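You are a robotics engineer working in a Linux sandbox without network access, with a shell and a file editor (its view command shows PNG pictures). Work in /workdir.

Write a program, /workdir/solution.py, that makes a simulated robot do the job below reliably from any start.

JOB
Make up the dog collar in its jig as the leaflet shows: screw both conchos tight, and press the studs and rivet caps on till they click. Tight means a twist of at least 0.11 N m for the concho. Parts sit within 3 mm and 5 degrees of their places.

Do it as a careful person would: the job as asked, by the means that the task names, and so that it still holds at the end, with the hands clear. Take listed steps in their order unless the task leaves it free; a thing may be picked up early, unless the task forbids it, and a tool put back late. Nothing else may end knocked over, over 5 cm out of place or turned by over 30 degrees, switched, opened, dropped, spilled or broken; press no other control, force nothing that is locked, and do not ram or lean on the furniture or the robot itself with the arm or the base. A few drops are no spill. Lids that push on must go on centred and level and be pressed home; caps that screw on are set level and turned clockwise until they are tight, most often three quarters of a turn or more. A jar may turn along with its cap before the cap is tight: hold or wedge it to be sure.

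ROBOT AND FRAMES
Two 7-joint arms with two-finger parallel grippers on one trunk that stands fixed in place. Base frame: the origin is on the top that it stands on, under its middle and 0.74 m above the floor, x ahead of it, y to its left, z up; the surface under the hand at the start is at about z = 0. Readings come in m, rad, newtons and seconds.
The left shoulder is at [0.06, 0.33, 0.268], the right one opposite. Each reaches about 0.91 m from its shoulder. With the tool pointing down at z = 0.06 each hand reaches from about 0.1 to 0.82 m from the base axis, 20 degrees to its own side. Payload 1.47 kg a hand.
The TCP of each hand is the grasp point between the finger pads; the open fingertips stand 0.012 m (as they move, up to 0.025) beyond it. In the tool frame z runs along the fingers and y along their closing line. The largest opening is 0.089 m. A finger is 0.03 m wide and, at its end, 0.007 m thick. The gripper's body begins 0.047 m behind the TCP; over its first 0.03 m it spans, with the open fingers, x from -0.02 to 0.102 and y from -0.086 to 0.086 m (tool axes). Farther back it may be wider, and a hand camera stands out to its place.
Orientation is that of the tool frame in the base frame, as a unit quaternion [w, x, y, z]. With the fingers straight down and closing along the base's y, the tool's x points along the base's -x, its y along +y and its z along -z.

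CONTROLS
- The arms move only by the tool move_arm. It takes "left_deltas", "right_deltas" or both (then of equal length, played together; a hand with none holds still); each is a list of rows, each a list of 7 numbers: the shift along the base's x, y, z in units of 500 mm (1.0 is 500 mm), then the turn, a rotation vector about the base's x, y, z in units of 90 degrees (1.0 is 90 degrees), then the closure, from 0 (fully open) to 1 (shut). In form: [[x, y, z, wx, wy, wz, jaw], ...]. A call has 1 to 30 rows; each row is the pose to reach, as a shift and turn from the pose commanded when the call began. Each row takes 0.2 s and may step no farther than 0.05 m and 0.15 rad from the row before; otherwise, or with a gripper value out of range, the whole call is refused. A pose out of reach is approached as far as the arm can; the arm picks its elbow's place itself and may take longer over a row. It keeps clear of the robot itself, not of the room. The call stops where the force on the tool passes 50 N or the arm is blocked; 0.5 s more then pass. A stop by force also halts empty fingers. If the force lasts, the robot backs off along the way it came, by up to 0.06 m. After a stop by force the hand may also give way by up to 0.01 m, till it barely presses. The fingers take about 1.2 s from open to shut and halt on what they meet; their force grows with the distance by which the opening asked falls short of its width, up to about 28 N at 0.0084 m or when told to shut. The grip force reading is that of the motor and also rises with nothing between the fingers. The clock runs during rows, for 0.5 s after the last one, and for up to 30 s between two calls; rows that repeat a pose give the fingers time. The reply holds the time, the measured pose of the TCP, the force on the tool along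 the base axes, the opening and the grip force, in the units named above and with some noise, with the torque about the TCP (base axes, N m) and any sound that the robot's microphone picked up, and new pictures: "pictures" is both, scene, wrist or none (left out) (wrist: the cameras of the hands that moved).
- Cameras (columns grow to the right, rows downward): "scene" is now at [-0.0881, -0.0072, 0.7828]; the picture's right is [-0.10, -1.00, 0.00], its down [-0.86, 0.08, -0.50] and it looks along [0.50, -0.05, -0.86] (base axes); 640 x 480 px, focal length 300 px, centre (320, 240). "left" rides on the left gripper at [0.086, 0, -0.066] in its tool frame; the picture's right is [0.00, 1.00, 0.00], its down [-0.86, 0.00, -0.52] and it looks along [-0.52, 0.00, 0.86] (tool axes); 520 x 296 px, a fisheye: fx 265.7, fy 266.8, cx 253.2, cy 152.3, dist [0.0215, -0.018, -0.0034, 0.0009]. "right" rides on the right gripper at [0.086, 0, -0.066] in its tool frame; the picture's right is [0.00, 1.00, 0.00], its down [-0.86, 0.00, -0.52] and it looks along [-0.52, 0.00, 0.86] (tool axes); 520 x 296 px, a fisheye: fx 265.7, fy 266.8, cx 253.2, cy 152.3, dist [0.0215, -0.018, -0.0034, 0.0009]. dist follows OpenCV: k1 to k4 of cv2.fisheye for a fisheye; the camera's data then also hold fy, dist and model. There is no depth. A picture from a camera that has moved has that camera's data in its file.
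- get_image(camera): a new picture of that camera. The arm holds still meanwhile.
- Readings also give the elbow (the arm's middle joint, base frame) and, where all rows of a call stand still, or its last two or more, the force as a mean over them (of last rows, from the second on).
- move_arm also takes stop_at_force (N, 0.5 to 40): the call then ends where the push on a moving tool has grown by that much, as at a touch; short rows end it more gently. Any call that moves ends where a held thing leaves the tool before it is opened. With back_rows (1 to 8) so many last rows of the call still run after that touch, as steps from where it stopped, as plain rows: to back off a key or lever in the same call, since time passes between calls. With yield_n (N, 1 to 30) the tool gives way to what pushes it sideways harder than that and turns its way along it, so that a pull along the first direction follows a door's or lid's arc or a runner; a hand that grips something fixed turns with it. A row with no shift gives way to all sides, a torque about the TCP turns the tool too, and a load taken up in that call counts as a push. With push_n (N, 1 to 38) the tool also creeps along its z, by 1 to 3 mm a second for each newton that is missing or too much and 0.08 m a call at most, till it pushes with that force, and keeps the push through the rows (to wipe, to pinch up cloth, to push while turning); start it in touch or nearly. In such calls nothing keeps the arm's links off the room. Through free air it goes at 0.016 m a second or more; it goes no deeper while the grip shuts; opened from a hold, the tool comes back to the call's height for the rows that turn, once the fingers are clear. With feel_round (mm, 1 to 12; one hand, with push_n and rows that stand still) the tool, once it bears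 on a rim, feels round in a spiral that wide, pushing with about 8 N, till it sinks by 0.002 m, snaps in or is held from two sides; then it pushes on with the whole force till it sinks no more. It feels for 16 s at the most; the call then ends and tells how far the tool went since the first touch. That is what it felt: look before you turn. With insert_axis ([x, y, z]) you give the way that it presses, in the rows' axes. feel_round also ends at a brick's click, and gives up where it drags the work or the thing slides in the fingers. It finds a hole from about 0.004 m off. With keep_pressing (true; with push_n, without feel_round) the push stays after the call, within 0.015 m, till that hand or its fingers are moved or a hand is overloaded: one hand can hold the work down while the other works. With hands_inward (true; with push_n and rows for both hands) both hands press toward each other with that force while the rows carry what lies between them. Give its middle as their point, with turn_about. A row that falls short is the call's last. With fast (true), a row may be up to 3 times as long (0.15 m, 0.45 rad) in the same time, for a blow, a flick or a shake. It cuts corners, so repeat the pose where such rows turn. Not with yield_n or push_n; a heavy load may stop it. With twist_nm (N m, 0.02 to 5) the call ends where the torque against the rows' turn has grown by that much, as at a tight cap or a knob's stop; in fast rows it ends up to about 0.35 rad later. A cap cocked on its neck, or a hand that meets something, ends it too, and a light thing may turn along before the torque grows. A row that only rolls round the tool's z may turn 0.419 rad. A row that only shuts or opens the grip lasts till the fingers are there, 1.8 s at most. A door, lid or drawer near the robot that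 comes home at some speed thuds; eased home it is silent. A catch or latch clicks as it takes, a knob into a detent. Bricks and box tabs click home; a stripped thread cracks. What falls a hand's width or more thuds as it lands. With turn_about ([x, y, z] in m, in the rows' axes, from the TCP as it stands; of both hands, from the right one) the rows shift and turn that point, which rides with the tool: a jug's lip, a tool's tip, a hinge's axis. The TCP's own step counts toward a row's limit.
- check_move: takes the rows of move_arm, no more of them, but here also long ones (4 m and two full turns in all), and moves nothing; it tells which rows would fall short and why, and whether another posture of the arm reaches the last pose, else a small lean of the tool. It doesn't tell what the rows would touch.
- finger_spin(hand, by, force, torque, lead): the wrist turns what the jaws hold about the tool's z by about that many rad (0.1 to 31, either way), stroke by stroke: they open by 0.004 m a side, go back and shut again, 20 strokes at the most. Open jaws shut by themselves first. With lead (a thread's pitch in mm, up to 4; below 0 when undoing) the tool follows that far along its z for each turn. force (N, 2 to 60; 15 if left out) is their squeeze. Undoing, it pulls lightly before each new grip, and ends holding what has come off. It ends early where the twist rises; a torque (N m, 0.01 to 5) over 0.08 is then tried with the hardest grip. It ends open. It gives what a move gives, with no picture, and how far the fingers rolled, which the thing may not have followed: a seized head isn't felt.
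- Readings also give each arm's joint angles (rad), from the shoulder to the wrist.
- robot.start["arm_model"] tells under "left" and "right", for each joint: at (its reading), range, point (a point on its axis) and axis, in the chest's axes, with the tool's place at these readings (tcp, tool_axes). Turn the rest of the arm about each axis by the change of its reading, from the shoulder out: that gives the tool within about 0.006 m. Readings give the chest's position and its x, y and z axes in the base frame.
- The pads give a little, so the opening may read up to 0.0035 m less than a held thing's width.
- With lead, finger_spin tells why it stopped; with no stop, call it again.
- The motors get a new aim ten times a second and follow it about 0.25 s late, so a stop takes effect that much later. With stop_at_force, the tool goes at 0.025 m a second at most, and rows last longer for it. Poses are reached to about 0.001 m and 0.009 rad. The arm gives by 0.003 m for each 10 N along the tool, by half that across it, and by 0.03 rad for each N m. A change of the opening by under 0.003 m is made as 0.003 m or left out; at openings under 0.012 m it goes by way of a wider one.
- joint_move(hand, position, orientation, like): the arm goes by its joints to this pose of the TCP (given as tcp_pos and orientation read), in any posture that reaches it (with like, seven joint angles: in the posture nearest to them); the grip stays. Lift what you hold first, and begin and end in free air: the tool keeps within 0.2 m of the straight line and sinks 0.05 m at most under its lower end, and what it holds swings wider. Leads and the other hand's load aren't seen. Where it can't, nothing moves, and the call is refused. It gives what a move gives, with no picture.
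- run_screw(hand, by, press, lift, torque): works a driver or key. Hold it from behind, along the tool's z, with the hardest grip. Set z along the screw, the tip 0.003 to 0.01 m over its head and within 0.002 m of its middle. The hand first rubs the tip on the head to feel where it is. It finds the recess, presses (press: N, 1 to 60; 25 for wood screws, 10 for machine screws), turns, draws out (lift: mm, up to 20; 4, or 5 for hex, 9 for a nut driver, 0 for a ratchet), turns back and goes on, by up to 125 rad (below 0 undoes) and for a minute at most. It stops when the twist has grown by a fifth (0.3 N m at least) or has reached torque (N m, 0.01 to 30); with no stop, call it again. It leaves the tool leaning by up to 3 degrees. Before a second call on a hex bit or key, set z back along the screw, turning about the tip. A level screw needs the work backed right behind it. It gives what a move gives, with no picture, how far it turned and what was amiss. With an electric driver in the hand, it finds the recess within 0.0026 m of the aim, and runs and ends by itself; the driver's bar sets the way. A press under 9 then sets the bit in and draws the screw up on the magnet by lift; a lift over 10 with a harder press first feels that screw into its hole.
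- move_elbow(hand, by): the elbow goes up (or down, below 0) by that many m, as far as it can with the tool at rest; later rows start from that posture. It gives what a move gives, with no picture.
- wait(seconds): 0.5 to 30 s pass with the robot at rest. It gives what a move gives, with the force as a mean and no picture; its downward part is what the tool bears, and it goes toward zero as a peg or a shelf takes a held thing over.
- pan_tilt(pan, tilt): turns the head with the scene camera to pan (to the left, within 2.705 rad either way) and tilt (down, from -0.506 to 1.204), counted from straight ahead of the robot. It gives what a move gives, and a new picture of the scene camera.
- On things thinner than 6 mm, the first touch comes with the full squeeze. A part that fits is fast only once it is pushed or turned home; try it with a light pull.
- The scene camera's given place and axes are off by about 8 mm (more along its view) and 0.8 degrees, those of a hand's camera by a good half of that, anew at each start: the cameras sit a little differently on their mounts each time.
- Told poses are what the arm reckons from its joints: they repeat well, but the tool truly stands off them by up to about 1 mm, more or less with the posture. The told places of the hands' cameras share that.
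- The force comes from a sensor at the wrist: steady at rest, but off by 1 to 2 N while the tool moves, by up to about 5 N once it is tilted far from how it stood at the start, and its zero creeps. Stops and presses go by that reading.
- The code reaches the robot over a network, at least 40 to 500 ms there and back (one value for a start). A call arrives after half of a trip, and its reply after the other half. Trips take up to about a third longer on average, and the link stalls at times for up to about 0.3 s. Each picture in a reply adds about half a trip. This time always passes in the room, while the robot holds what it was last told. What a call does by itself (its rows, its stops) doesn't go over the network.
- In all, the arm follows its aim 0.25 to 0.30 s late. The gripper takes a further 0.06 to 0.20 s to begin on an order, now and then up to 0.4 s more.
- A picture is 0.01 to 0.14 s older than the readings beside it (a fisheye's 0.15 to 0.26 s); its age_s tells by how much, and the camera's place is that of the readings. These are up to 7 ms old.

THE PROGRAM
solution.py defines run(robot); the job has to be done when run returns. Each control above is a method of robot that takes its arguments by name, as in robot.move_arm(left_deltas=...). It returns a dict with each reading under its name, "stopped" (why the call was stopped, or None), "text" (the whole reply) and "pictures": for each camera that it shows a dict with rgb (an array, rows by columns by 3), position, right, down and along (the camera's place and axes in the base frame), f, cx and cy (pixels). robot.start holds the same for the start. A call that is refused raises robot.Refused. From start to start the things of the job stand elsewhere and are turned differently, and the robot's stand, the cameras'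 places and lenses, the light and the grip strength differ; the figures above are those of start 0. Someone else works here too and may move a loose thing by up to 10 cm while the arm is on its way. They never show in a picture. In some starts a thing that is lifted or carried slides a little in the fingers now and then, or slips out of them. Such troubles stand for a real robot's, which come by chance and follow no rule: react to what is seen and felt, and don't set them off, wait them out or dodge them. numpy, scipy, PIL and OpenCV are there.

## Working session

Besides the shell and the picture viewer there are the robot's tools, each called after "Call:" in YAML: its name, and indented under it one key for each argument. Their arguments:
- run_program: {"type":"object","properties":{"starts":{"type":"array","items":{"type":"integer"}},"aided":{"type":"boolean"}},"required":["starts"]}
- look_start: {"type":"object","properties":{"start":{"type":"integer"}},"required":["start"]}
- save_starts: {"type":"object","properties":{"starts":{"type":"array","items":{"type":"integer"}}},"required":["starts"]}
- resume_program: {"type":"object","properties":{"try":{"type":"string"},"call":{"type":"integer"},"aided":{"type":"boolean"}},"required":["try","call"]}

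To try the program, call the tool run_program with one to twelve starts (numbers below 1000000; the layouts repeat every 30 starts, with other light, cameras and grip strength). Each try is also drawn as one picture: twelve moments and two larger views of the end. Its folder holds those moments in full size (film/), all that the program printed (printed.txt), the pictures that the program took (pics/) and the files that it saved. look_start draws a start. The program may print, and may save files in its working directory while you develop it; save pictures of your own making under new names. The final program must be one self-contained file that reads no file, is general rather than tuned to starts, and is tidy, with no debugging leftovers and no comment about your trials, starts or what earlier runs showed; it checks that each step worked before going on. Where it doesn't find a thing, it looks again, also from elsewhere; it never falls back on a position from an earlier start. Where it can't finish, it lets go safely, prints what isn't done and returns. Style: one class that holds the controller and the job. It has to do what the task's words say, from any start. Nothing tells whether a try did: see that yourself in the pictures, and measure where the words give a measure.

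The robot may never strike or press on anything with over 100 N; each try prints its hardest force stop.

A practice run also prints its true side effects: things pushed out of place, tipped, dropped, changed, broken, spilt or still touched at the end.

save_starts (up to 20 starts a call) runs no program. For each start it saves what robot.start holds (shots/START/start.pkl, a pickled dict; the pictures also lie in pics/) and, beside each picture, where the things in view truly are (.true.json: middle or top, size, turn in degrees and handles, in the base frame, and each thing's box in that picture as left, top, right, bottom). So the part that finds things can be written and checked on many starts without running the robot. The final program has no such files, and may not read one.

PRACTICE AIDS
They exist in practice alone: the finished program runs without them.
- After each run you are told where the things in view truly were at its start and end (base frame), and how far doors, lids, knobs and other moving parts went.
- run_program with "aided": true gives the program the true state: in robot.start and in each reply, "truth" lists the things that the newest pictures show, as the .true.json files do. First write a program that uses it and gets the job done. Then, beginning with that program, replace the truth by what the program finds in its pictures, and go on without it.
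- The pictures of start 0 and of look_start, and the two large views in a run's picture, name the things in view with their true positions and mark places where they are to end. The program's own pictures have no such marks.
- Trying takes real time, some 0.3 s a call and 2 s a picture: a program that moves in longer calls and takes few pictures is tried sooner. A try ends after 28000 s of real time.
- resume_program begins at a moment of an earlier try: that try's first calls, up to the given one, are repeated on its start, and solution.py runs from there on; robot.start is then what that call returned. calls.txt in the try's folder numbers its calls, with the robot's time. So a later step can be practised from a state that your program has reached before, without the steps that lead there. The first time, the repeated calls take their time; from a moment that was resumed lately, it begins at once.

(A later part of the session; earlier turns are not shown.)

```bash
cd /workdir; wc dev/core_a.py dev/core_b.py; cat dev/core_a.py
```

```text
  581  3900 28969 dev/core_a.py
  944  5906 52319 dev/core_b.py
 1525  9806 81288 total
"""Makes up the dog collar in its jig. Lengths are in millimetres, angles in radians."""
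from types import SimpleNamespace

import cv2
import numpy as np
from scipy.spatial.transform import Rotation

# The robot

HANDS = ('left', 'right')
UP = np.array([0.0, 0.0, 1.0])
FULL_OPENING = 89.0
JOINT_COMPLIANCE = 1.2e-6
TOOL_COMPLIANCE = 0.22
TIME_ALLOWED = 6000
JOINT_MARGINS = (0.1, 0.1, 0.1, 0.02, 0.1, 0.1, 0.1)
PARKED = (-0.88, -0.82, 0.0, 2.64, 0.0, 1.32)
CAMERA_OFFSET = np.array([0.0, -39.4, -101.6])
CAMERA_AXES = np.array([[0, 1, 0], [-0.8559, 0, -0.5172], [-0.5172, 0, 0.8559]]).T

# The jig, in the frame of its board: the buckle lies toward +y.

BOARD_SIZE = (117.5, 329.5)
BOARD_TOP = 12.0
STRAP_TOP = 20.0
COLLAR = (-70.0, 12.0)
# From the buckle on: place along the strap, letter on the leaflet, height of the tip.
POSTS = [(166, 'C', 29.0), (134, 'D', 25.3), (96, 'B', 28.0), (58, 'D', 25.3), (24, 'A', 27.5),
         (-24, 'A', 27.5), (-58, 'D', 25.3), (-96, 'B', 28.0), (-134, 'D', 25.3), (-166, 'D', 25.3)]
# By letter: what goes on the post, and the thickness of what lies under it on the strap.
FASTENERS = {'A': ('cap', 2), 'B': ('concho', 3), 'C': ('stud', 4), 'D': ('stud', 0)}
TIGHT = 0.15
# Wooden blocks and rests: x, y, half length, half width, top.
BLOCKS = [(x, y, 4, 14, 16) for x in (-93.5, -46.5) for y in (-213, 12, 217)]
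RESTS = [(83, -115, 23, 5, 22), (83, 115, 23, 5, 22), (8, 58, 16, 3, 21), (8, 92, 16, 3, 21)]
# Whatever else stands on the board, in the form that clearance() takes.
FIXTURES = [(0, 0, 0, *BOARD_SIZE, 0, BOARD_TOP), (-70, 2, 0, 19, 300, 0, 16.5), (-70, 260, 0, 25, 32, 0, 23),
            (8, -100, 0, 0, 0, 7, 24), (8, -160, 0, 0, 0, 7, 24), (80.5, 262, 0, 7, 16, 0, 21)]
# Room left for the tools and boxes that stand farther along the bench.
BENCH_ENDS = [(0, side * (start + 300), 0, 600, 300, 0, top)
              for side in (-1, 1) for start, top in ((475, 45), (600, 120))]

# Rings of the turned things, bore first: height from the middle, radius, weight as a crease, weight as a spot.
PROFILES = {
    'stud': [(-9, 3, 0, 1), (-9, 6.8, 0.7, 0), (-2.5, 6.8, 0.4, 0), (-1, 6.8, 0, 0), (9, 1.4, 0, 2)],
    'cap': [(-6, 3, 0, 1.5), (-6, 6.3, 0.7, 0), (0.5, 6.3, 0.3, 0), (2.5, 6.1, 0, 0), (4.6, 4.4, 0, 0),
            (5.9, 1.6, 0, 0)],
    'concho': [(-7, 3.2, 0, 1.5), (-7, 12.5, 0.7, 0), (1.7, 12.5, 0.7, 0), (3.8, 6.6, 1, 0), (6.6, 3, 0, 0)],
    'spool': [(-22, 18.5, 0, 0), (22, 18.5, 1, 0), (22, 7, 1, 0)]}
# Tilts in degrees at which they rest on a flat top, and at which they may lean on something.
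RESTING_TILTS = {'stud': (0, 90, 119), 'cap': (0, 89), 'concho': (0, 90, 164, 180), 'spool': (0,)}
LEANING_TILTS = {'stud': (45, 150), 'cap': (45, 135, 180), 'concho': (33, 60, 130), 'spool': ()}
# Leans of the hand at which a part may be set down.
LEANS = np.radians(np.arange(-20, 69, 4))
# Offsets along the tool's x and y at which a hole is felt for.
SEARCH = [(0, 0), (1.1, 0), (-1.1, 0), (0, 1.1), (0, -1.1), (2.2, 0), (-2.2, 0),
          (1.2, 1.2), (-1.2, 1.2), (-1.2, -1.2), (1.2, -1.2)]

# Colours as log ratios of red and of blue to green, with their spread.
TINTS = {'board': [(-0.35, 0.3, 0.25)], 'paper': [(0.06, -0.08, 0.1)], 'strap': [(0.43, -0.62, 0.16)],
         'plate': [(0.25, -1.1, 0.4)], 'rosette': [(0.88, -0.12, 0.3)], 'tab': [(0.27, -0.16, 0.14)],
         'cap': [(0.25, -1.05, 0.3)], 'stud': [(0.04, -0.05, 0.13)], 'concho': [(0.04, -0.05, 0.13), (-0.85, -0.05, 0.25)]}
# Mixes of red, green and blue in which a thing outshines what lies around it.
TONES = {'bright': (1, 0, 0), 'dark': (0, -0.5, -0.5), 'red': (1, -1, 0), 'yellow': (-0.6, 1.3, -0.7)}


# Geometry. A pose is (x, y, z, yaw, roll, pitch); most functions take stacks of their arguments.

def rotation(vector):
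    return Rotation.from_rotvec(vector).as_matrix()


def unit(vectors):
    return vectors / (np.linalg.norm(vectors, axis=-1, keepdims=True) + 1e-9)


def tilted(tilt, yaw):
    return np.stack(np.broadcast_arrays(np.sin(tilt) * np.cos(yaw), np.sin(tilt) * np.sin(yaw), np.cos(tilt)), -1)


def at_height(point, z):
    return np.array([point[0], point[1], z], float)


def apart(one, other):
    """Distance in plan."""
    return np.linalg.norm(np.asarray(one)[..., :2] - np.asarray(other)[..., :2], axis=-1)


def lattice(*ranges):
    return np.stack(np.meshgrid(*ranges, indexing='ij'), -1).reshape(-1, len(ranges)).astype(float)


def frame(poses):
    return Rotation.from_euler('ZXY', np.asarray(poses)[..., 3:]).as_matrix()


def placed(points, poses):
    poses = np.asarray(poses, float)
    moved = np.reshape(points, (-1, 3)) @ frame(poses).swapaxes(-1, -2) + poses[..., None, :3]
    return moved.reshape(poses.shape[:-1] + np.shape(points))


def placed_prisms(prisms, pose):
    prisms = np.array(prisms, float)
    middles = placed(prisms[:, [0, 1, 6]], pose)
    return np.c_[middles[:, :2], prisms[:, 2] + pose[3], prisms[:, 3:6], middles[:, 2]]


def tool_axes(heading, lean=0.0):
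    """Fingers down with the camera side toward heading; a lean raises that side."""
    return (rotation(np.multiply.outer(heading, UP)) @ np.diag([1.0, -1.0, -1.0])
            @ rotation(np.multiply.outer(lean, [0.0, 1.0, 0.0])))


def fingertip(opening):
    """How far the fingertips stand beyond the TCP."""
    return np.sqrt(55.0 ** 2 - (opening / 2 - 8.5) ** 2) - 29.6


def hand_shape(openings):
    """Balls (x, y, z, radius) in the tool frame that cover the hand."""
    across = np.linspace(-15, 15, 7)
    finger = np.vstack([lattice(across, [0, 3.7, 7.5], [0], [0]), lattice(across, [0, 12], [-14], [0]),
                        lattice([-10, 0, 10], [6, 20], [-42], [9]), lattice([-10, 10], [32], [-74, -94], [14])])
    body = np.vstack([lattice([-10, 10], [-40, -20, 20, 40], [-52, -72], [14]),
                      lattice([35, 55, 75, 92], [-18, 0, 18], [-57, -77], [16]),
                      lattice([0], [0], [-110, -140, -170, -200, -230], [52])])
    finger = finger + np.stack(np.broadcast_arrays(0, openings / 2, fingertip(openings), 0), -1)[..., None, :]
    return np.concatenate([finger, finger * [1, -1, 1, 1], np.broadcast_to(body, finger.shape[:-2] + body.shape)], -2)


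def beside(points, prism):
    """Distance in plan from an upright prism (x, y, yaw, half length, half width, rounding, top); inside below 0."""
    x, y, yaw, length, width, radius, _ = prism
    dx, dy = points[..., 0] - x, points[..., 1] - y
    along = np.abs(dx * np.cos(yaw) + dy * np.sin(yaw)) - length
    across = np.abs(dy * np.cos(yaw) - dx * np.sin(yaw)) - width
    return np.hypot(np.maximum(along, 0), np.maximum(across, 0)) + np.minimum(np.maximum(along, across), 0) - radius


def clearance(points, radii, prisms):
    """Least gap, up to 40, between balls (..., n, 3) and prisms.

    Heights are known better than places, so a gap under a bare point counts sixfold.
    """
    gaps = np.full(points.shape[:-1], 40.0) + radii
    scale = np.where(np.asarray(radii) > 0, 1.0, 6.0)
    low, high = points.reshape(-1, 3).min(0), points.reshape(-1, 3).max(0)
    for prism in prisms:
        if beside((low + high) / 2, prism) < apart(low, high) / 2 + 40 + np.max(radii):
            above = np.maximum(points[..., 2] - prism[6], 0) * scale
            gaps = np.minimum(gaps, np.hypot(np.maximum(beside(points, prism), 0), above))
    return (gaps - radii).min(-1)


def hand_gap(positions, axes, openings, prisms):
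    shape = hand_shape(openings).astype(np.float32)
    points = np.asarray(positions)[:, None] + shape[..., :3] @ np.asarray(axes).swapaxes(-1, -2)
    return clearance(points.astype(np.float32), shape[..., 3], np.float32(prisms))


def extent(kind, axes, toward):
    """How far a turned thing reaches from its middle in a direction."""
    height, radius, _, _ = np.array(PROFILES[kind], float).T
    cos = np.sum(axes * toward, -1)[..., None]
    return np.max(height * cos + radius * np.sqrt(np.maximum(1 - cos ** 2, 0)), -1)


def footprint(part):
    """The prism round a turned thing."""
    yaw = np.arctan2(part.axis[1], part.axis[0])
    ahead, left, behind, top = extent(part.kind, part.axis, tilted(np.pi / 2 * np.array([1, 1, 1, 0]),
                                                                   yaw + np.pi / 2 * np.arange(4)))
    rounding = min(ahead, left) * part.axis[2] ** 4
    return (*(part.centre + tilted(np.pi / 2, yaw) * (ahead - behind) / 2)[:2], yaw,
            (ahead + behind) / 2 - rounding, left - rounding, rounding, part.centre[2] + top)


def landing(kind, centres, axes, widths, leans):
    """The TCP's height at which a part, given in the tool frame, is let go at a lean, and how badly it lands.

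    Best it lands upright; on its side it is half way there.
    """
    down = tilted(leans, np.pi)
    lowest = np.sum(centres * down, -1) + extent(kind, axes, down)
    corner = 15 * np.abs(np.sin(leans)) + fingertip(widths) * np.cos(leans) + 0.7
    tilt = np.degrees(np.arccos(np.clip(-np.sum(axes * down, -1), -1, 1)))
    cost = np.minimum(0.04 * tilt + 0.5 * np.maximum(tilt - 25, 0), 12 + 0.3 * np.abs(tilt - 90))
    return np.maximum(lowest, corner), cost + 2 * np.maximum(corner - lowest, 0) + 0.5 * np.abs(leans)


def grounds(point, prisms):
    """Heights of the tops that a thing near a point may rest on."""
    inside = np.array([beside(np.asarray(point), prism) for prism in prisms])
    tops = prisms[:, 6]
    return np.unique(tops[(inside < 8) & (tops < 27) & (tops >= tops[inside < -14].max())])


# Outlines: short segments (n, 2, 3) that keep the thing on their left.

def polyline(corners, z, step):
    runs = [np.linspace(a, b, int(np.ceil(apart(a, b) / step)) + 1) for a, b in zip(corners, corners[1:])]
    return np.insert(np.vstack([np.stack([run[:-1], run[1:]], 1) for run in runs]), 2, z, axis=2)


def rectangle(x, y, half_x, half_y, z, step=5.0):
    return polyline(np.array([[1, 1], [-1, 1], [-1, -1], [1, -1], [1, 1]]) * [half_x, half_y] + [x, y], z, step)


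def circle(y, radius, count):
    """Round a disc, or with a negative count round a hole."""
    angles = np.linspace(0, 2 * np.pi, abs(count) + 1) * np.sign(count)
    corners = tilted(np.pi / 2, angles) * radius / np.cos(np.pi / count) + [0, y, 0]
    return np.stack([corners[:-1], corners[1:]], 1)


def drawing(tone, rim, skirt, holes=()):
    """A flat thing's edges; where its side shows, the rim appears lower by the skirt."""
    segments = np.vstack([rim, *(circle(y, 2.8, -8) for y in holes)])
    return SimpleNamespace(tone=tone, rim=rim, segments=segments, skirt=skirt * (np.arange(len(segments)) < len(rim)))


def joined(*models):
    """One drawing from pairs of a drawing and its place."""
    return SimpleNamespace(tone=models[0][0].tone, skirt=np.concatenate([model.skirt for model, _ in models]),
                           segments=np.vstack([model.segments + place for model, place in models]))


def wood():
    return drawing('bright', np.vstack([rectangle(*block, 4) for block in BLOCKS + RESTS]), 2)


def leaflet_card():
    """The lower edges of the leaflet, from the middle of its foot."""
    return drawing('bright', polyline(np.array([[170, 210], [0, 210], [0, -210], [170, -210]]), 0, 20), 0)


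def make_flat(name, post):
    """A flat part that goes over the posts, with its places on the board (of its top) and the ways to grip it.

    A grip is the heading of the hand, the width, and the place of the pads along the part.
    """
    x, y = COLLAR
    quarter, eighths = np.pi / 2, np.arange(8) * np.pi / 4
    if name == 'strap':
        flat = SimpleNamespace(
            look=drawing('bright', rectangle(0, 0, 16.5, 200, 0, 10), 1.7, [place for place, _, _ in POSTS]),
            thickness=3.5, rack=(83, 0, 25.5), seat=(x, y, STRAP_TOP), turns=(0, np.pi),
            prisms=[(0, 0, 0, 16.5, 200, 0, 0)], grips=lattice([quarter, -quarter], [33], [0, -25, 25, -50, 50]))
    elif name == 'plate':
        flat = SimpleNamespace(
            look=drawing('yellow', rectangle(0, 0, 11, 36.3, 0), 1, (-24, 24)),
            thickness=2, rack=(8, 75, 23), seat=(x, y, STRAP_TOP + 2), turns=(0, np.pi),
            prisms=[(0, 0, 0, 11, 36.3, 0, 0)],
            grips=np.vstack([lattice([0, np.pi], [72.6], [0]), lattice([quarter, -quarter], [22], [0])]))
    elif name == 'rosette':
        flat = SimpleNamespace(
            look=drawing('red', circle(0, 17.5, 24), 2.5, [0]),
            thickness=3, rack=(8, -100 if post > 0 else -160, 24), seat=(x, y + post, STRAP_TOP + 3), turns=eighths,
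            prisms=[(0, 0, 0, 0, 0, 18, 0)], grips=lattice(eighths, [35.5], [0]))
    else:
        flat = SimpleNamespace(
            look=drawing('dark', polyline(np.array([[-11, 10], [-11, -20], [11, -20], [11, 10]]), 0, 3), 4),
            thickness=4, rack=(80.5, 262, 25), seat=(x, y + post + 10, STRAP_TOP + 4), turns=[0],
            prisms=[(0, 0, 0, 11, 20, 0, 0), (0, 15, 0, 14, 3, 0, 26)], grips=lattice([quarter, -quarter], [22], [-14]))
    flat.name, flat.pose, flat.done = name, None, False
    return flat


def contour(kind, centres, axes, eye, count):
    """Segments and weights of the outline, and of the bright spots, that turned things show to an eye."""
    height, radius, crease, spot = np.array(PROFILES[kind], float).T
    outward = unit(np.c_[np.r_[-1, -np.diff(radius), 1], np.r_[0, np.diff(height), 0]])
    sight = unit(eye - centres)
    cos = np.sum(sight * axes, -1)[:, None]
    sin = np.sqrt(np.maximum(1 - cos ** 2, 1e-9))
    near = (sight - cos * axes) / sin
    frames = np.stack([near, np.cross(axes, near), axes], 1)
    rings = np.vstack(np.multiply.outer(radius, circle(0, 1, count)) + np.outer(height, UP)[:, None, None])
    bearings = (np.arange(count) + 0.5) * 2 * np.pi / count
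    facing = np.clip(0.5 + 6 * ((cos * outward[:, 0])[..., None]
                                + (sin * outward[:, 1])[..., None] * np.cos(bearings)), 0, 1)
    below, above = facing[:, :-1], facing[:, 1:]
    shown = np.abs(below - above) + below * above * crease[:, None]
    spots = np.where(height[:, None] < 0, below, above) * spot[:, None] * np.abs(cos[..., None])
    grazing = -cos * outward[1:-1, 0] / (sin * outward[1:-1, 1] + 1e-6)
    turn = np.arccos(np.clip(grazing, -1, 1))[..., None, None, None] * np.array([1, -1])[:, None, None]
    shares = np.array([[0, 1], [1, 2], [2, 3]]) / 3
    r, h = (value[:-1, None, None, None] + np.diff(value)[:, None, None, None] * shares for value in (radius, height))
    limbs = np.stack(np.broadcast_arrays(r * np.cos(turn), r * np.sin(turn), h), -1).reshape(len(cos), -1, 2, 3)
    local = np.concatenate([np.broadcast_to(rings, (len(cos), *rings.shape)), limbs], 1)
    steps = local[:, :, 1] - local[:, :, 0]
    lengths = np.hypot(steps[..., 1], steps[..., 0] * cos - steps[..., 2] * sin)
    weights = np.c_[shown.reshape(len(cos), -1), np.repeat(np.abs(grazing) < 1, 6, 1)] * lengths
    segments = (local.reshape(len(cos), -1, 3) @ frames + centres[:, None]).reshape(local.shape)
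    marked = np.flatnonzero(np.repeat(spot, count))
    return (segments, weights), (segments[:, marked], spots.reshape(len(cos), -1)[:, marked] * lengths[:, marked])


# Pictures. Pixels are complex numbers: column + i * row.

def make_view(picture):
    left, _, right = np.linalg.svd(np.array([picture['right'], picture['down'], picture['along']]).T)
    return SimpleNamespace(
        rgb=picture['rgb'].astype(np.float32), clear=np.ones(picture['rgb'].shape[:2], np.float32), cache={},
        origin=np.array(picture['position']) * 1000, axes=left @ right,
        fx=picture['f'], fy=picture.get('fy', picture['f']), cx=picture['cx'], cy=picture['cy'],
        dist=np.float32([*picture['dist'][::-1], 1]) if 'dist' in picture else None)


def hand_view(picture, tcp, opening, mount):
    view = make_view(picture)
    view.tcp, view.tool, view.opening = tcp, view.axes @ CAMERA_AXES.T, opening
    return aim_view(view, mount)


def aim_view(view, mount):
    """Place a hand's view by the error of its camera's mount, and blank out the fingers."""
    told = view.tool @ CAMERA_AXES
    view.origin, view.axes = view.tcp + told @ (CAMERA_OFFSET + mount[:3]), told @ rotation(mount[3:])
    end, half = fingertip(view.opening), view.opening / 2
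    finger = np.vstack([lattice([-16, 16], [half - 1.4, half + 9.4], [end + 1.4]),
                        lattice([-16, 16], [half - 1.4, half + 24], [end - 42])])
    view.clear[:] = 0
    view.clear[1:-1, 1:-1] = 1
    for side in (1, -1):
        blank(view, view.tcp + (finger * [1, side, 1]) @ view.tool.T)
    return view


def blank(view, points):
    """Leave out of a view what lies behind a thing with these corners."""
    pixels = project(view, points)
    cv2.fillConvexPoly(view.clear, cv2.convexHull(np.c_[pixels.real, pixels.imag].round().astype(np.int32)), 0)
    view.cache = {}


def closeup(view, point, reach):
    """The part of a view that shows what is within reach of a point."""
    pixel, half = project(view, point), int(reach * view.fx / np.linalg.norm(point - view.origin)) + 15
    top, left = np.clip([int(pixel.imag) - half, int(pixel.real) - half], 0, np.array(view.clear.shape) - 15)
    window = np.s_[top:top + 2 * half, left:left + 2 * half]
    return SimpleNamespace(**{**vars(view), 'rgb': view.rgb[window], 'clear': view.clear[window], 'cache': {},
                              'cx': view.cx - int(left), 'cy': view.cy - int(top)})


def project(view, points):
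    x, y, z = np.moveaxis(((points - view.origin) @ view.axes).astype(np.float32), -1, 0)
    radius = np.hypot(x, y) + 1e-6
    angle = np.arctan2(radius, z)
    if view.dist is None:
        bent = np.tan(np.minimum(angle, 1.5))
    else:
        bent = angle * np.polyval(view.dist, np.minimum(angle * angle, 2.5))
    return (x * bent / radius * view.fx + view.cx) + 1j * (y * bent / radius * view.fy + view.cy)


def sample(image, pixels):
    """The image at these pixels; zero outside it."""
    pixels = np.asarray(pixels, np.complex64)
    flat = np.resize(pixels, (-(-pixels.size // 1024), 1024))
    values = cv2.remap(image, flat.view(np.float32).reshape(-1, 1024, 2), None, cv2.INTER_LINEAR)
    return values.reshape(-1, *image.shape[2:])[:pixels.size].reshape(pixels.shape + image.shape[2:])


def smooth(image, blur):
    return cv2.GaussianBlur(image, (0, 0), blur)


def likeness(view, tint):
    """From 0 to 1: how close a view's colours are to a tint."""
    if tint not in view.cache:
        rgb = smooth(view.rgb, 0.7)
        ratios = np.log((rgb[..., [0, 2]] + 2) / (rgb[..., [1]] + 2))
        alike = np.max([np.exp(-np.sum((ratios - np.float32([red, blue])) ** 2, -1) / (2 * spread ** 2))
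                        for red, blue, spread in TINTS[tint]], 0)
        view.cache[tint] = alike * np.clip(rgb.max(-1) / 25 - 1, 0, 1) * view.clear
    return view.cache[tint]


def edges(view, tone, blur):
    """Edges at twice the picture's size, evened out in contrast, with the clear area as third plane.

    With a tone they are its gradient; without one, colour edges of either sign, their angle doubled.
    """
    if (tone, blur) not in view.cache:
        rgb = cv2.resize(view.rgb, None, fx=2, fy=2, interpolation=cv2.INTER_CUBIC).clip(0)
        mixes = [TONES[tone]] if tone else [(0.33, 0.33, 0.33), (1, -1, 0), (0, 1, -1)]
        planes = smooth(rgb @ np.float32(mixes).T, 2 * blur)
        slope = (cv2.Sobel(planes, -1, 1, 0) + 1j * cv2.Sobel(planes, -1, 0, 1)) * (blur + 0.6) / 4
        if not tone:
            slope = np.sum(slope ** 2, -1)
            slope /= np.sqrt(np.abs(slope)) + 1e-6
        level = np.sqrt(smooth(np.abs(slope) ** 2, 4 + 2 * blur)) + 1 + 0.02 * smooth(rgb[..., 1], 8)
        clear = cv2.resize(view.clear, None, fx=2, fy=2)
        slope *= clear / level
        view.cache[tone, blur] = np.dstack([slope.real, slope.imag, clear])
    return view.cache[tone, blur]


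def match(view, segments, weights, tone, blur):
    """How much edge a view shows along segments (..., n, 2, 3), and how much of them it can see."""
    ends = project(view, segments)
    along = ends[..., 1] - ends[..., 0]
    across = -1j * along / (np.abs(along) + 1e-6)
    across = across if tone else across ** 2
    found = sample(edges(view, tone, blur), ends.sum(-1) + 0.5 + 0.5j)
    response = found[..., 0] * across.real + found[..., 1] * across.imag
    return np.array([np.sum(weights * response, -1), np.sum(weights * found[..., 2], -1)])


def cover(view, outline, poses, tint, depth):
    """How much more of a tint lies in a band inside an outline than in one outside it."""
    inward = np.cross(UP, unit(outline[:, 1] - outline[:, 0])) * depth
    bands = outline.mean(1) + np.array([1, 0.35, -0.35, -1])[:, None, None] * inward
    return sample(likeness(view, tint), project(view, placed(bands, poses))).mean(-1) @ [0.5, 0.5, -0.5, -0.5]


def in_sight(view, points, prisms):
    """Which points show in a view, with nothing in front of them."""
    rays = points[:, None] + unit(view.origin - points)[:, None] * np.array([0, 8, 16, 25, 35, 50, 80, 130])[:, None]
    return (sample(view.clear, project(view, points)) > 0.9) & (clearance(rays, 0, prisms) > 1)


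# Fitting

def scan(score, candidates):
    return np.concatenate([score(batch) for batch in np.array_split(candidates, 1 + len(candidates) // 1000)])


def climb(score, start, spread, rounds=12, count=120):
    """The parameters near start that score best, by a cross-entropy search."""
    random = np.random.default_rng(0)
    middle, shape = np.array(start, float), np.diag(spread)
    weights = np.log(count // 5 + 0.5) - np.log(np.arange(count // 5) + 1)
    weights /= weights.sum()
    for _ in range(rounds):
        steps = random.standard_normal((count, len(shape))) @ shape
        best = steps[np.argsort(-score(middle + steps))[:len(weights)]]
        middle += weights @ best
        shape = np.linalg.qr(np.vstack([0.3 * shape, np.sqrt(weights)[:, None] * best]), 'r')
    return middle


def as_seen(model, pose, view):
    """A drawing's segments as a view sees them near a pose, and their weights."""
    eye = (view.origin - pose[:3]) @ frame(pose)
    sight = eye - model.segments.mean(1)
    side_shows = np.sum(np.cross(model.segments[:, 1] - model.segments[:, 0], UP) * sight, 1) > 0
    weights = np.minimum(180 / np.linalg.norm(sight, axis=1), 1) ** 2
    return model.segments - (side_shows * model.skirt)[:, None, None] * UP, weights


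def fit_drawings(models, views, guess, spread):
    """The pose, about a spread off a guess at most, that fits drawings to views, and how well they fit."""
    seen = [(view, model.tone, *as_seen(model, guess, view)) for view in views for model in models]
    spread = np.array(spread, float)

    def tally(poses, blur):
        return sum(match(view, placed(segments, poses), weights, tone, blur) for view, tone, segments, weights in seen)

    def score(poses, blur):
        return tally(poses, blur)[0] - 0.5 * np.sum(((poses - guess) / (spread + 1e-9)) ** 2, 1)

    pose = climb(lambda poses: score(poses, 1.5), guess, spread, 10, 200)
    pose = climb(lambda poses: score(poses, 0.5), pose, spread / 4, 12)
    found, visible = tally(pose[None], 0.5)[:, 0]
    return pose, found / (visible + 2)


def fit_mount(model, views, board):
    """The error of a hand camera's mount, and the board's pose, from views of the racked board.

    The first four views differ by a turn of the wrist alone.
    """
    shifts = []
    steps = np.arange(-42, 43, 2.0)
    candidates = lattice(steps, steps, [-12, -8, -4, 0, 4, 8, 12], [0], [0], [0])
    for view in views[:4]:
        segments, weights = as_seen(model, board, view)
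        near = weights > 0.45

        def score(changes):
            return match(view, placed(segments[near], board + changes), 1.0, model.tone, 1.5)[0]

        shifts.append(climb(score, candidates[np.argmax(scan(score, candidates))], [2, 2, 3, 0.015, 0, 0], 8))
    shifts = np.array(shifts)
    system = np.vstack([np.c_[-view.axes, np.eye(3)[:, :2]] for view in views[:4]])
    offsets = np.linalg.lstsq(system, shifts[:, :3].ravel(), rcond=None)[0]
    board = board + [*offsets[3:], 0, np.median(shifts[:, 3]), 0, 0]
    seen = [(view, *as_seen(model, board, view)) for view in views]
    moves = np.eye(6)[[0, 1, 3]]

    def tally(errors, blur):
        total = 0
        for view, segments, _ in seen:
            points = placed(segments, board + errors[:, 6:] @ moves)
            local = ((points - view.origin) @ view.axes).reshape(len(errors), -1, 3) - errors[:, None, :3]
            points = (local @ rotation(errors[:, 3:6]) @ view.axes.T + view.origin).reshape(points.shape)
            total = total + match(view, points, 1.0, model.tone, blur)
        return total

    spread = np.array([1.5, 1.5, 1.5, 0.01, 0.01, 0.01, 1.5, 1.5, 0.005])
    best = climb(lambda errors: tally(errors, 1.5)[0], np.r_[offsets[:3], np.zeros(6)], spread, 20)
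    best = climb(lambda errors: tally(errors, 0.5)[0], best, spread / 3, 25)
    found, visible = tally(best[None], 0.5)[:, 0]
    return best[:6], board + best[6:] @ moves, found / (visible + 2)


def part_match(kind, views, poses, blur, count=16):
    """Score and quality of a turned thing at poses (middle, axis)."""
    total = 0
    for view in views:
        outline, spots = contour(kind, poses[:, :3], unit(poses[:, 3:]), view.origin, count)
        total = total + match(view, *outline, None, blur)
        if spots[1].size:
            total = total + match(view, *spots, 'bright', blur)
    found, visible = total
    return (found - 0.25 * visible) / len(views), found / (visible + 5)


def fit_part(kind, views, guess, reach, floors, trials=5):
    """The turned thing of a kind that best fits the views near a guess, resting on one of the floors."""
    resting = np.radians(RESTING_TILTS[kind])
    axes = np.vstack([tilted(tilt, np.linspace(0, 2 * np.pi, 1 + int(18 * np.sin(tilt)), endpoint=False))
                      for tilt in np.r_[resting, np.radians(LEANING_TILTS[kind])]])
    steps = np.arange(-reach, reach + 1, 2.0)
    grid = lattice(guess[0] + steps, guess[1] + steps, floors, np.arange(len(axes)))
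    axes = axes[grid[:, 3].astype(int)]
    starts = np.c_[grid[:, :2], grid[:, 2] + extent(kind, axes, -UP), axes]

    def score(poses, blur, count=16):
        axis = unit(poses[:, 3:])
        afloat = np.abs((poses[:, 2] - extent(kind, axis, -UP))[:, None] - floors).min(1)
        leaning = np.abs(np.arccos(axis[:, 2:]) - resting).min(1)
        return (part_match(kind, views, poses, blur, count)[0] - 2 * np.maximum(afloat - 0.5, 0) ** 2
                - 4 * np.minimum(leaning / 0.15, 1) - 20 * (np.linalg.norm(poses[:, 3:], axis=1) - 1) ** 2)

    scores, found = scan(lambda poses: score(poses, 1.0, 10), starts), []
    for _ in range(trials):
        start = starts[np.argmax(scores)]
        scores[(axes @ start[3:] > 0.85) & (np.linalg.norm(starts[:, :3] - start[:3], axis=1) < 5)] = -np.inf
        found.append(climb(lambda poses: score(poses, 0.6), start, [1, 1, 0.5, 0.1, 0.1, 0.06], 7, 50))
    found = np.array(found)
    scores = score(found, 0.4)
    best = climb(lambda poses: score(poses, 0.4), found[np.argmax(scores)], [0.3, 0.3, 0.3, 0.04, 0.04, 0.04], 7, 80)
    rival = np.max(scores[unit(found[:, 3:]) @ unit(best[3:]) < 0.85], initial=0)
    part = SimpleNamespace(kind=kind, centre=best[:3], axis=unit(best[3:]), score=scores.max(),
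                           doubt=rival / max(scores.max(), 1))
    part.quality = part_match(kind, views, best[None], 0.4)[1][0] * (filling(part, views) if kind in TINTS else 1)
    heights = floors + extent(kind, part.axis, -UP)
    part.centre = at_height(part.centre, heights[np.argmin(np.abs(heights - part.centre[2]))])
    return part


def skin(part, trim, share):
    """Points on a turned part, between ends trimmed by so much, at a share of its radius."""
    height, radius, _, _ = np.array(PROFILES[part.kind], float).T
    levels = np.linspace(height[0] + trim + 0.01, height[-1] - 2 * trim - 0.01, 7)
    rings = [circle(0, share * np.interp(level, height, radius), 16)[:, 0] + level * UP for level in levels]
    return part.centre + Rotation.align_vectors([part.axis], [UP])[0].apply(np.vstack(rings))


def filling(part, views):
    """How much of a turned part's body shows its colour."""
    body = skin(part, 1, 0.8)
    found, visible = np.sum([[sample(plane, project(view, body)).sum()
                              for plane in (likeness(view, part.kind), view.clear)] for view in views], 0)
    return found / (visible + 2)


def peaks(strength, least, spacing):
    return (strength == cv2.dilate(strength, np.ones((spacing, spacing)))) & (strength > least)


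def find_rough(score, xs, ys, yaws, z=0.0, pitch=0.0):
    """The best pose in a range, and its score."""
    poses = lattice(xs, ys, [z], yaws, [0], [pitch])
    pose = climb(score, poses[np.argmax(scan(score, poses))], [4, 4, 0, 0.02, 0, 0])
    return pose, score(pose[None])[0]
```

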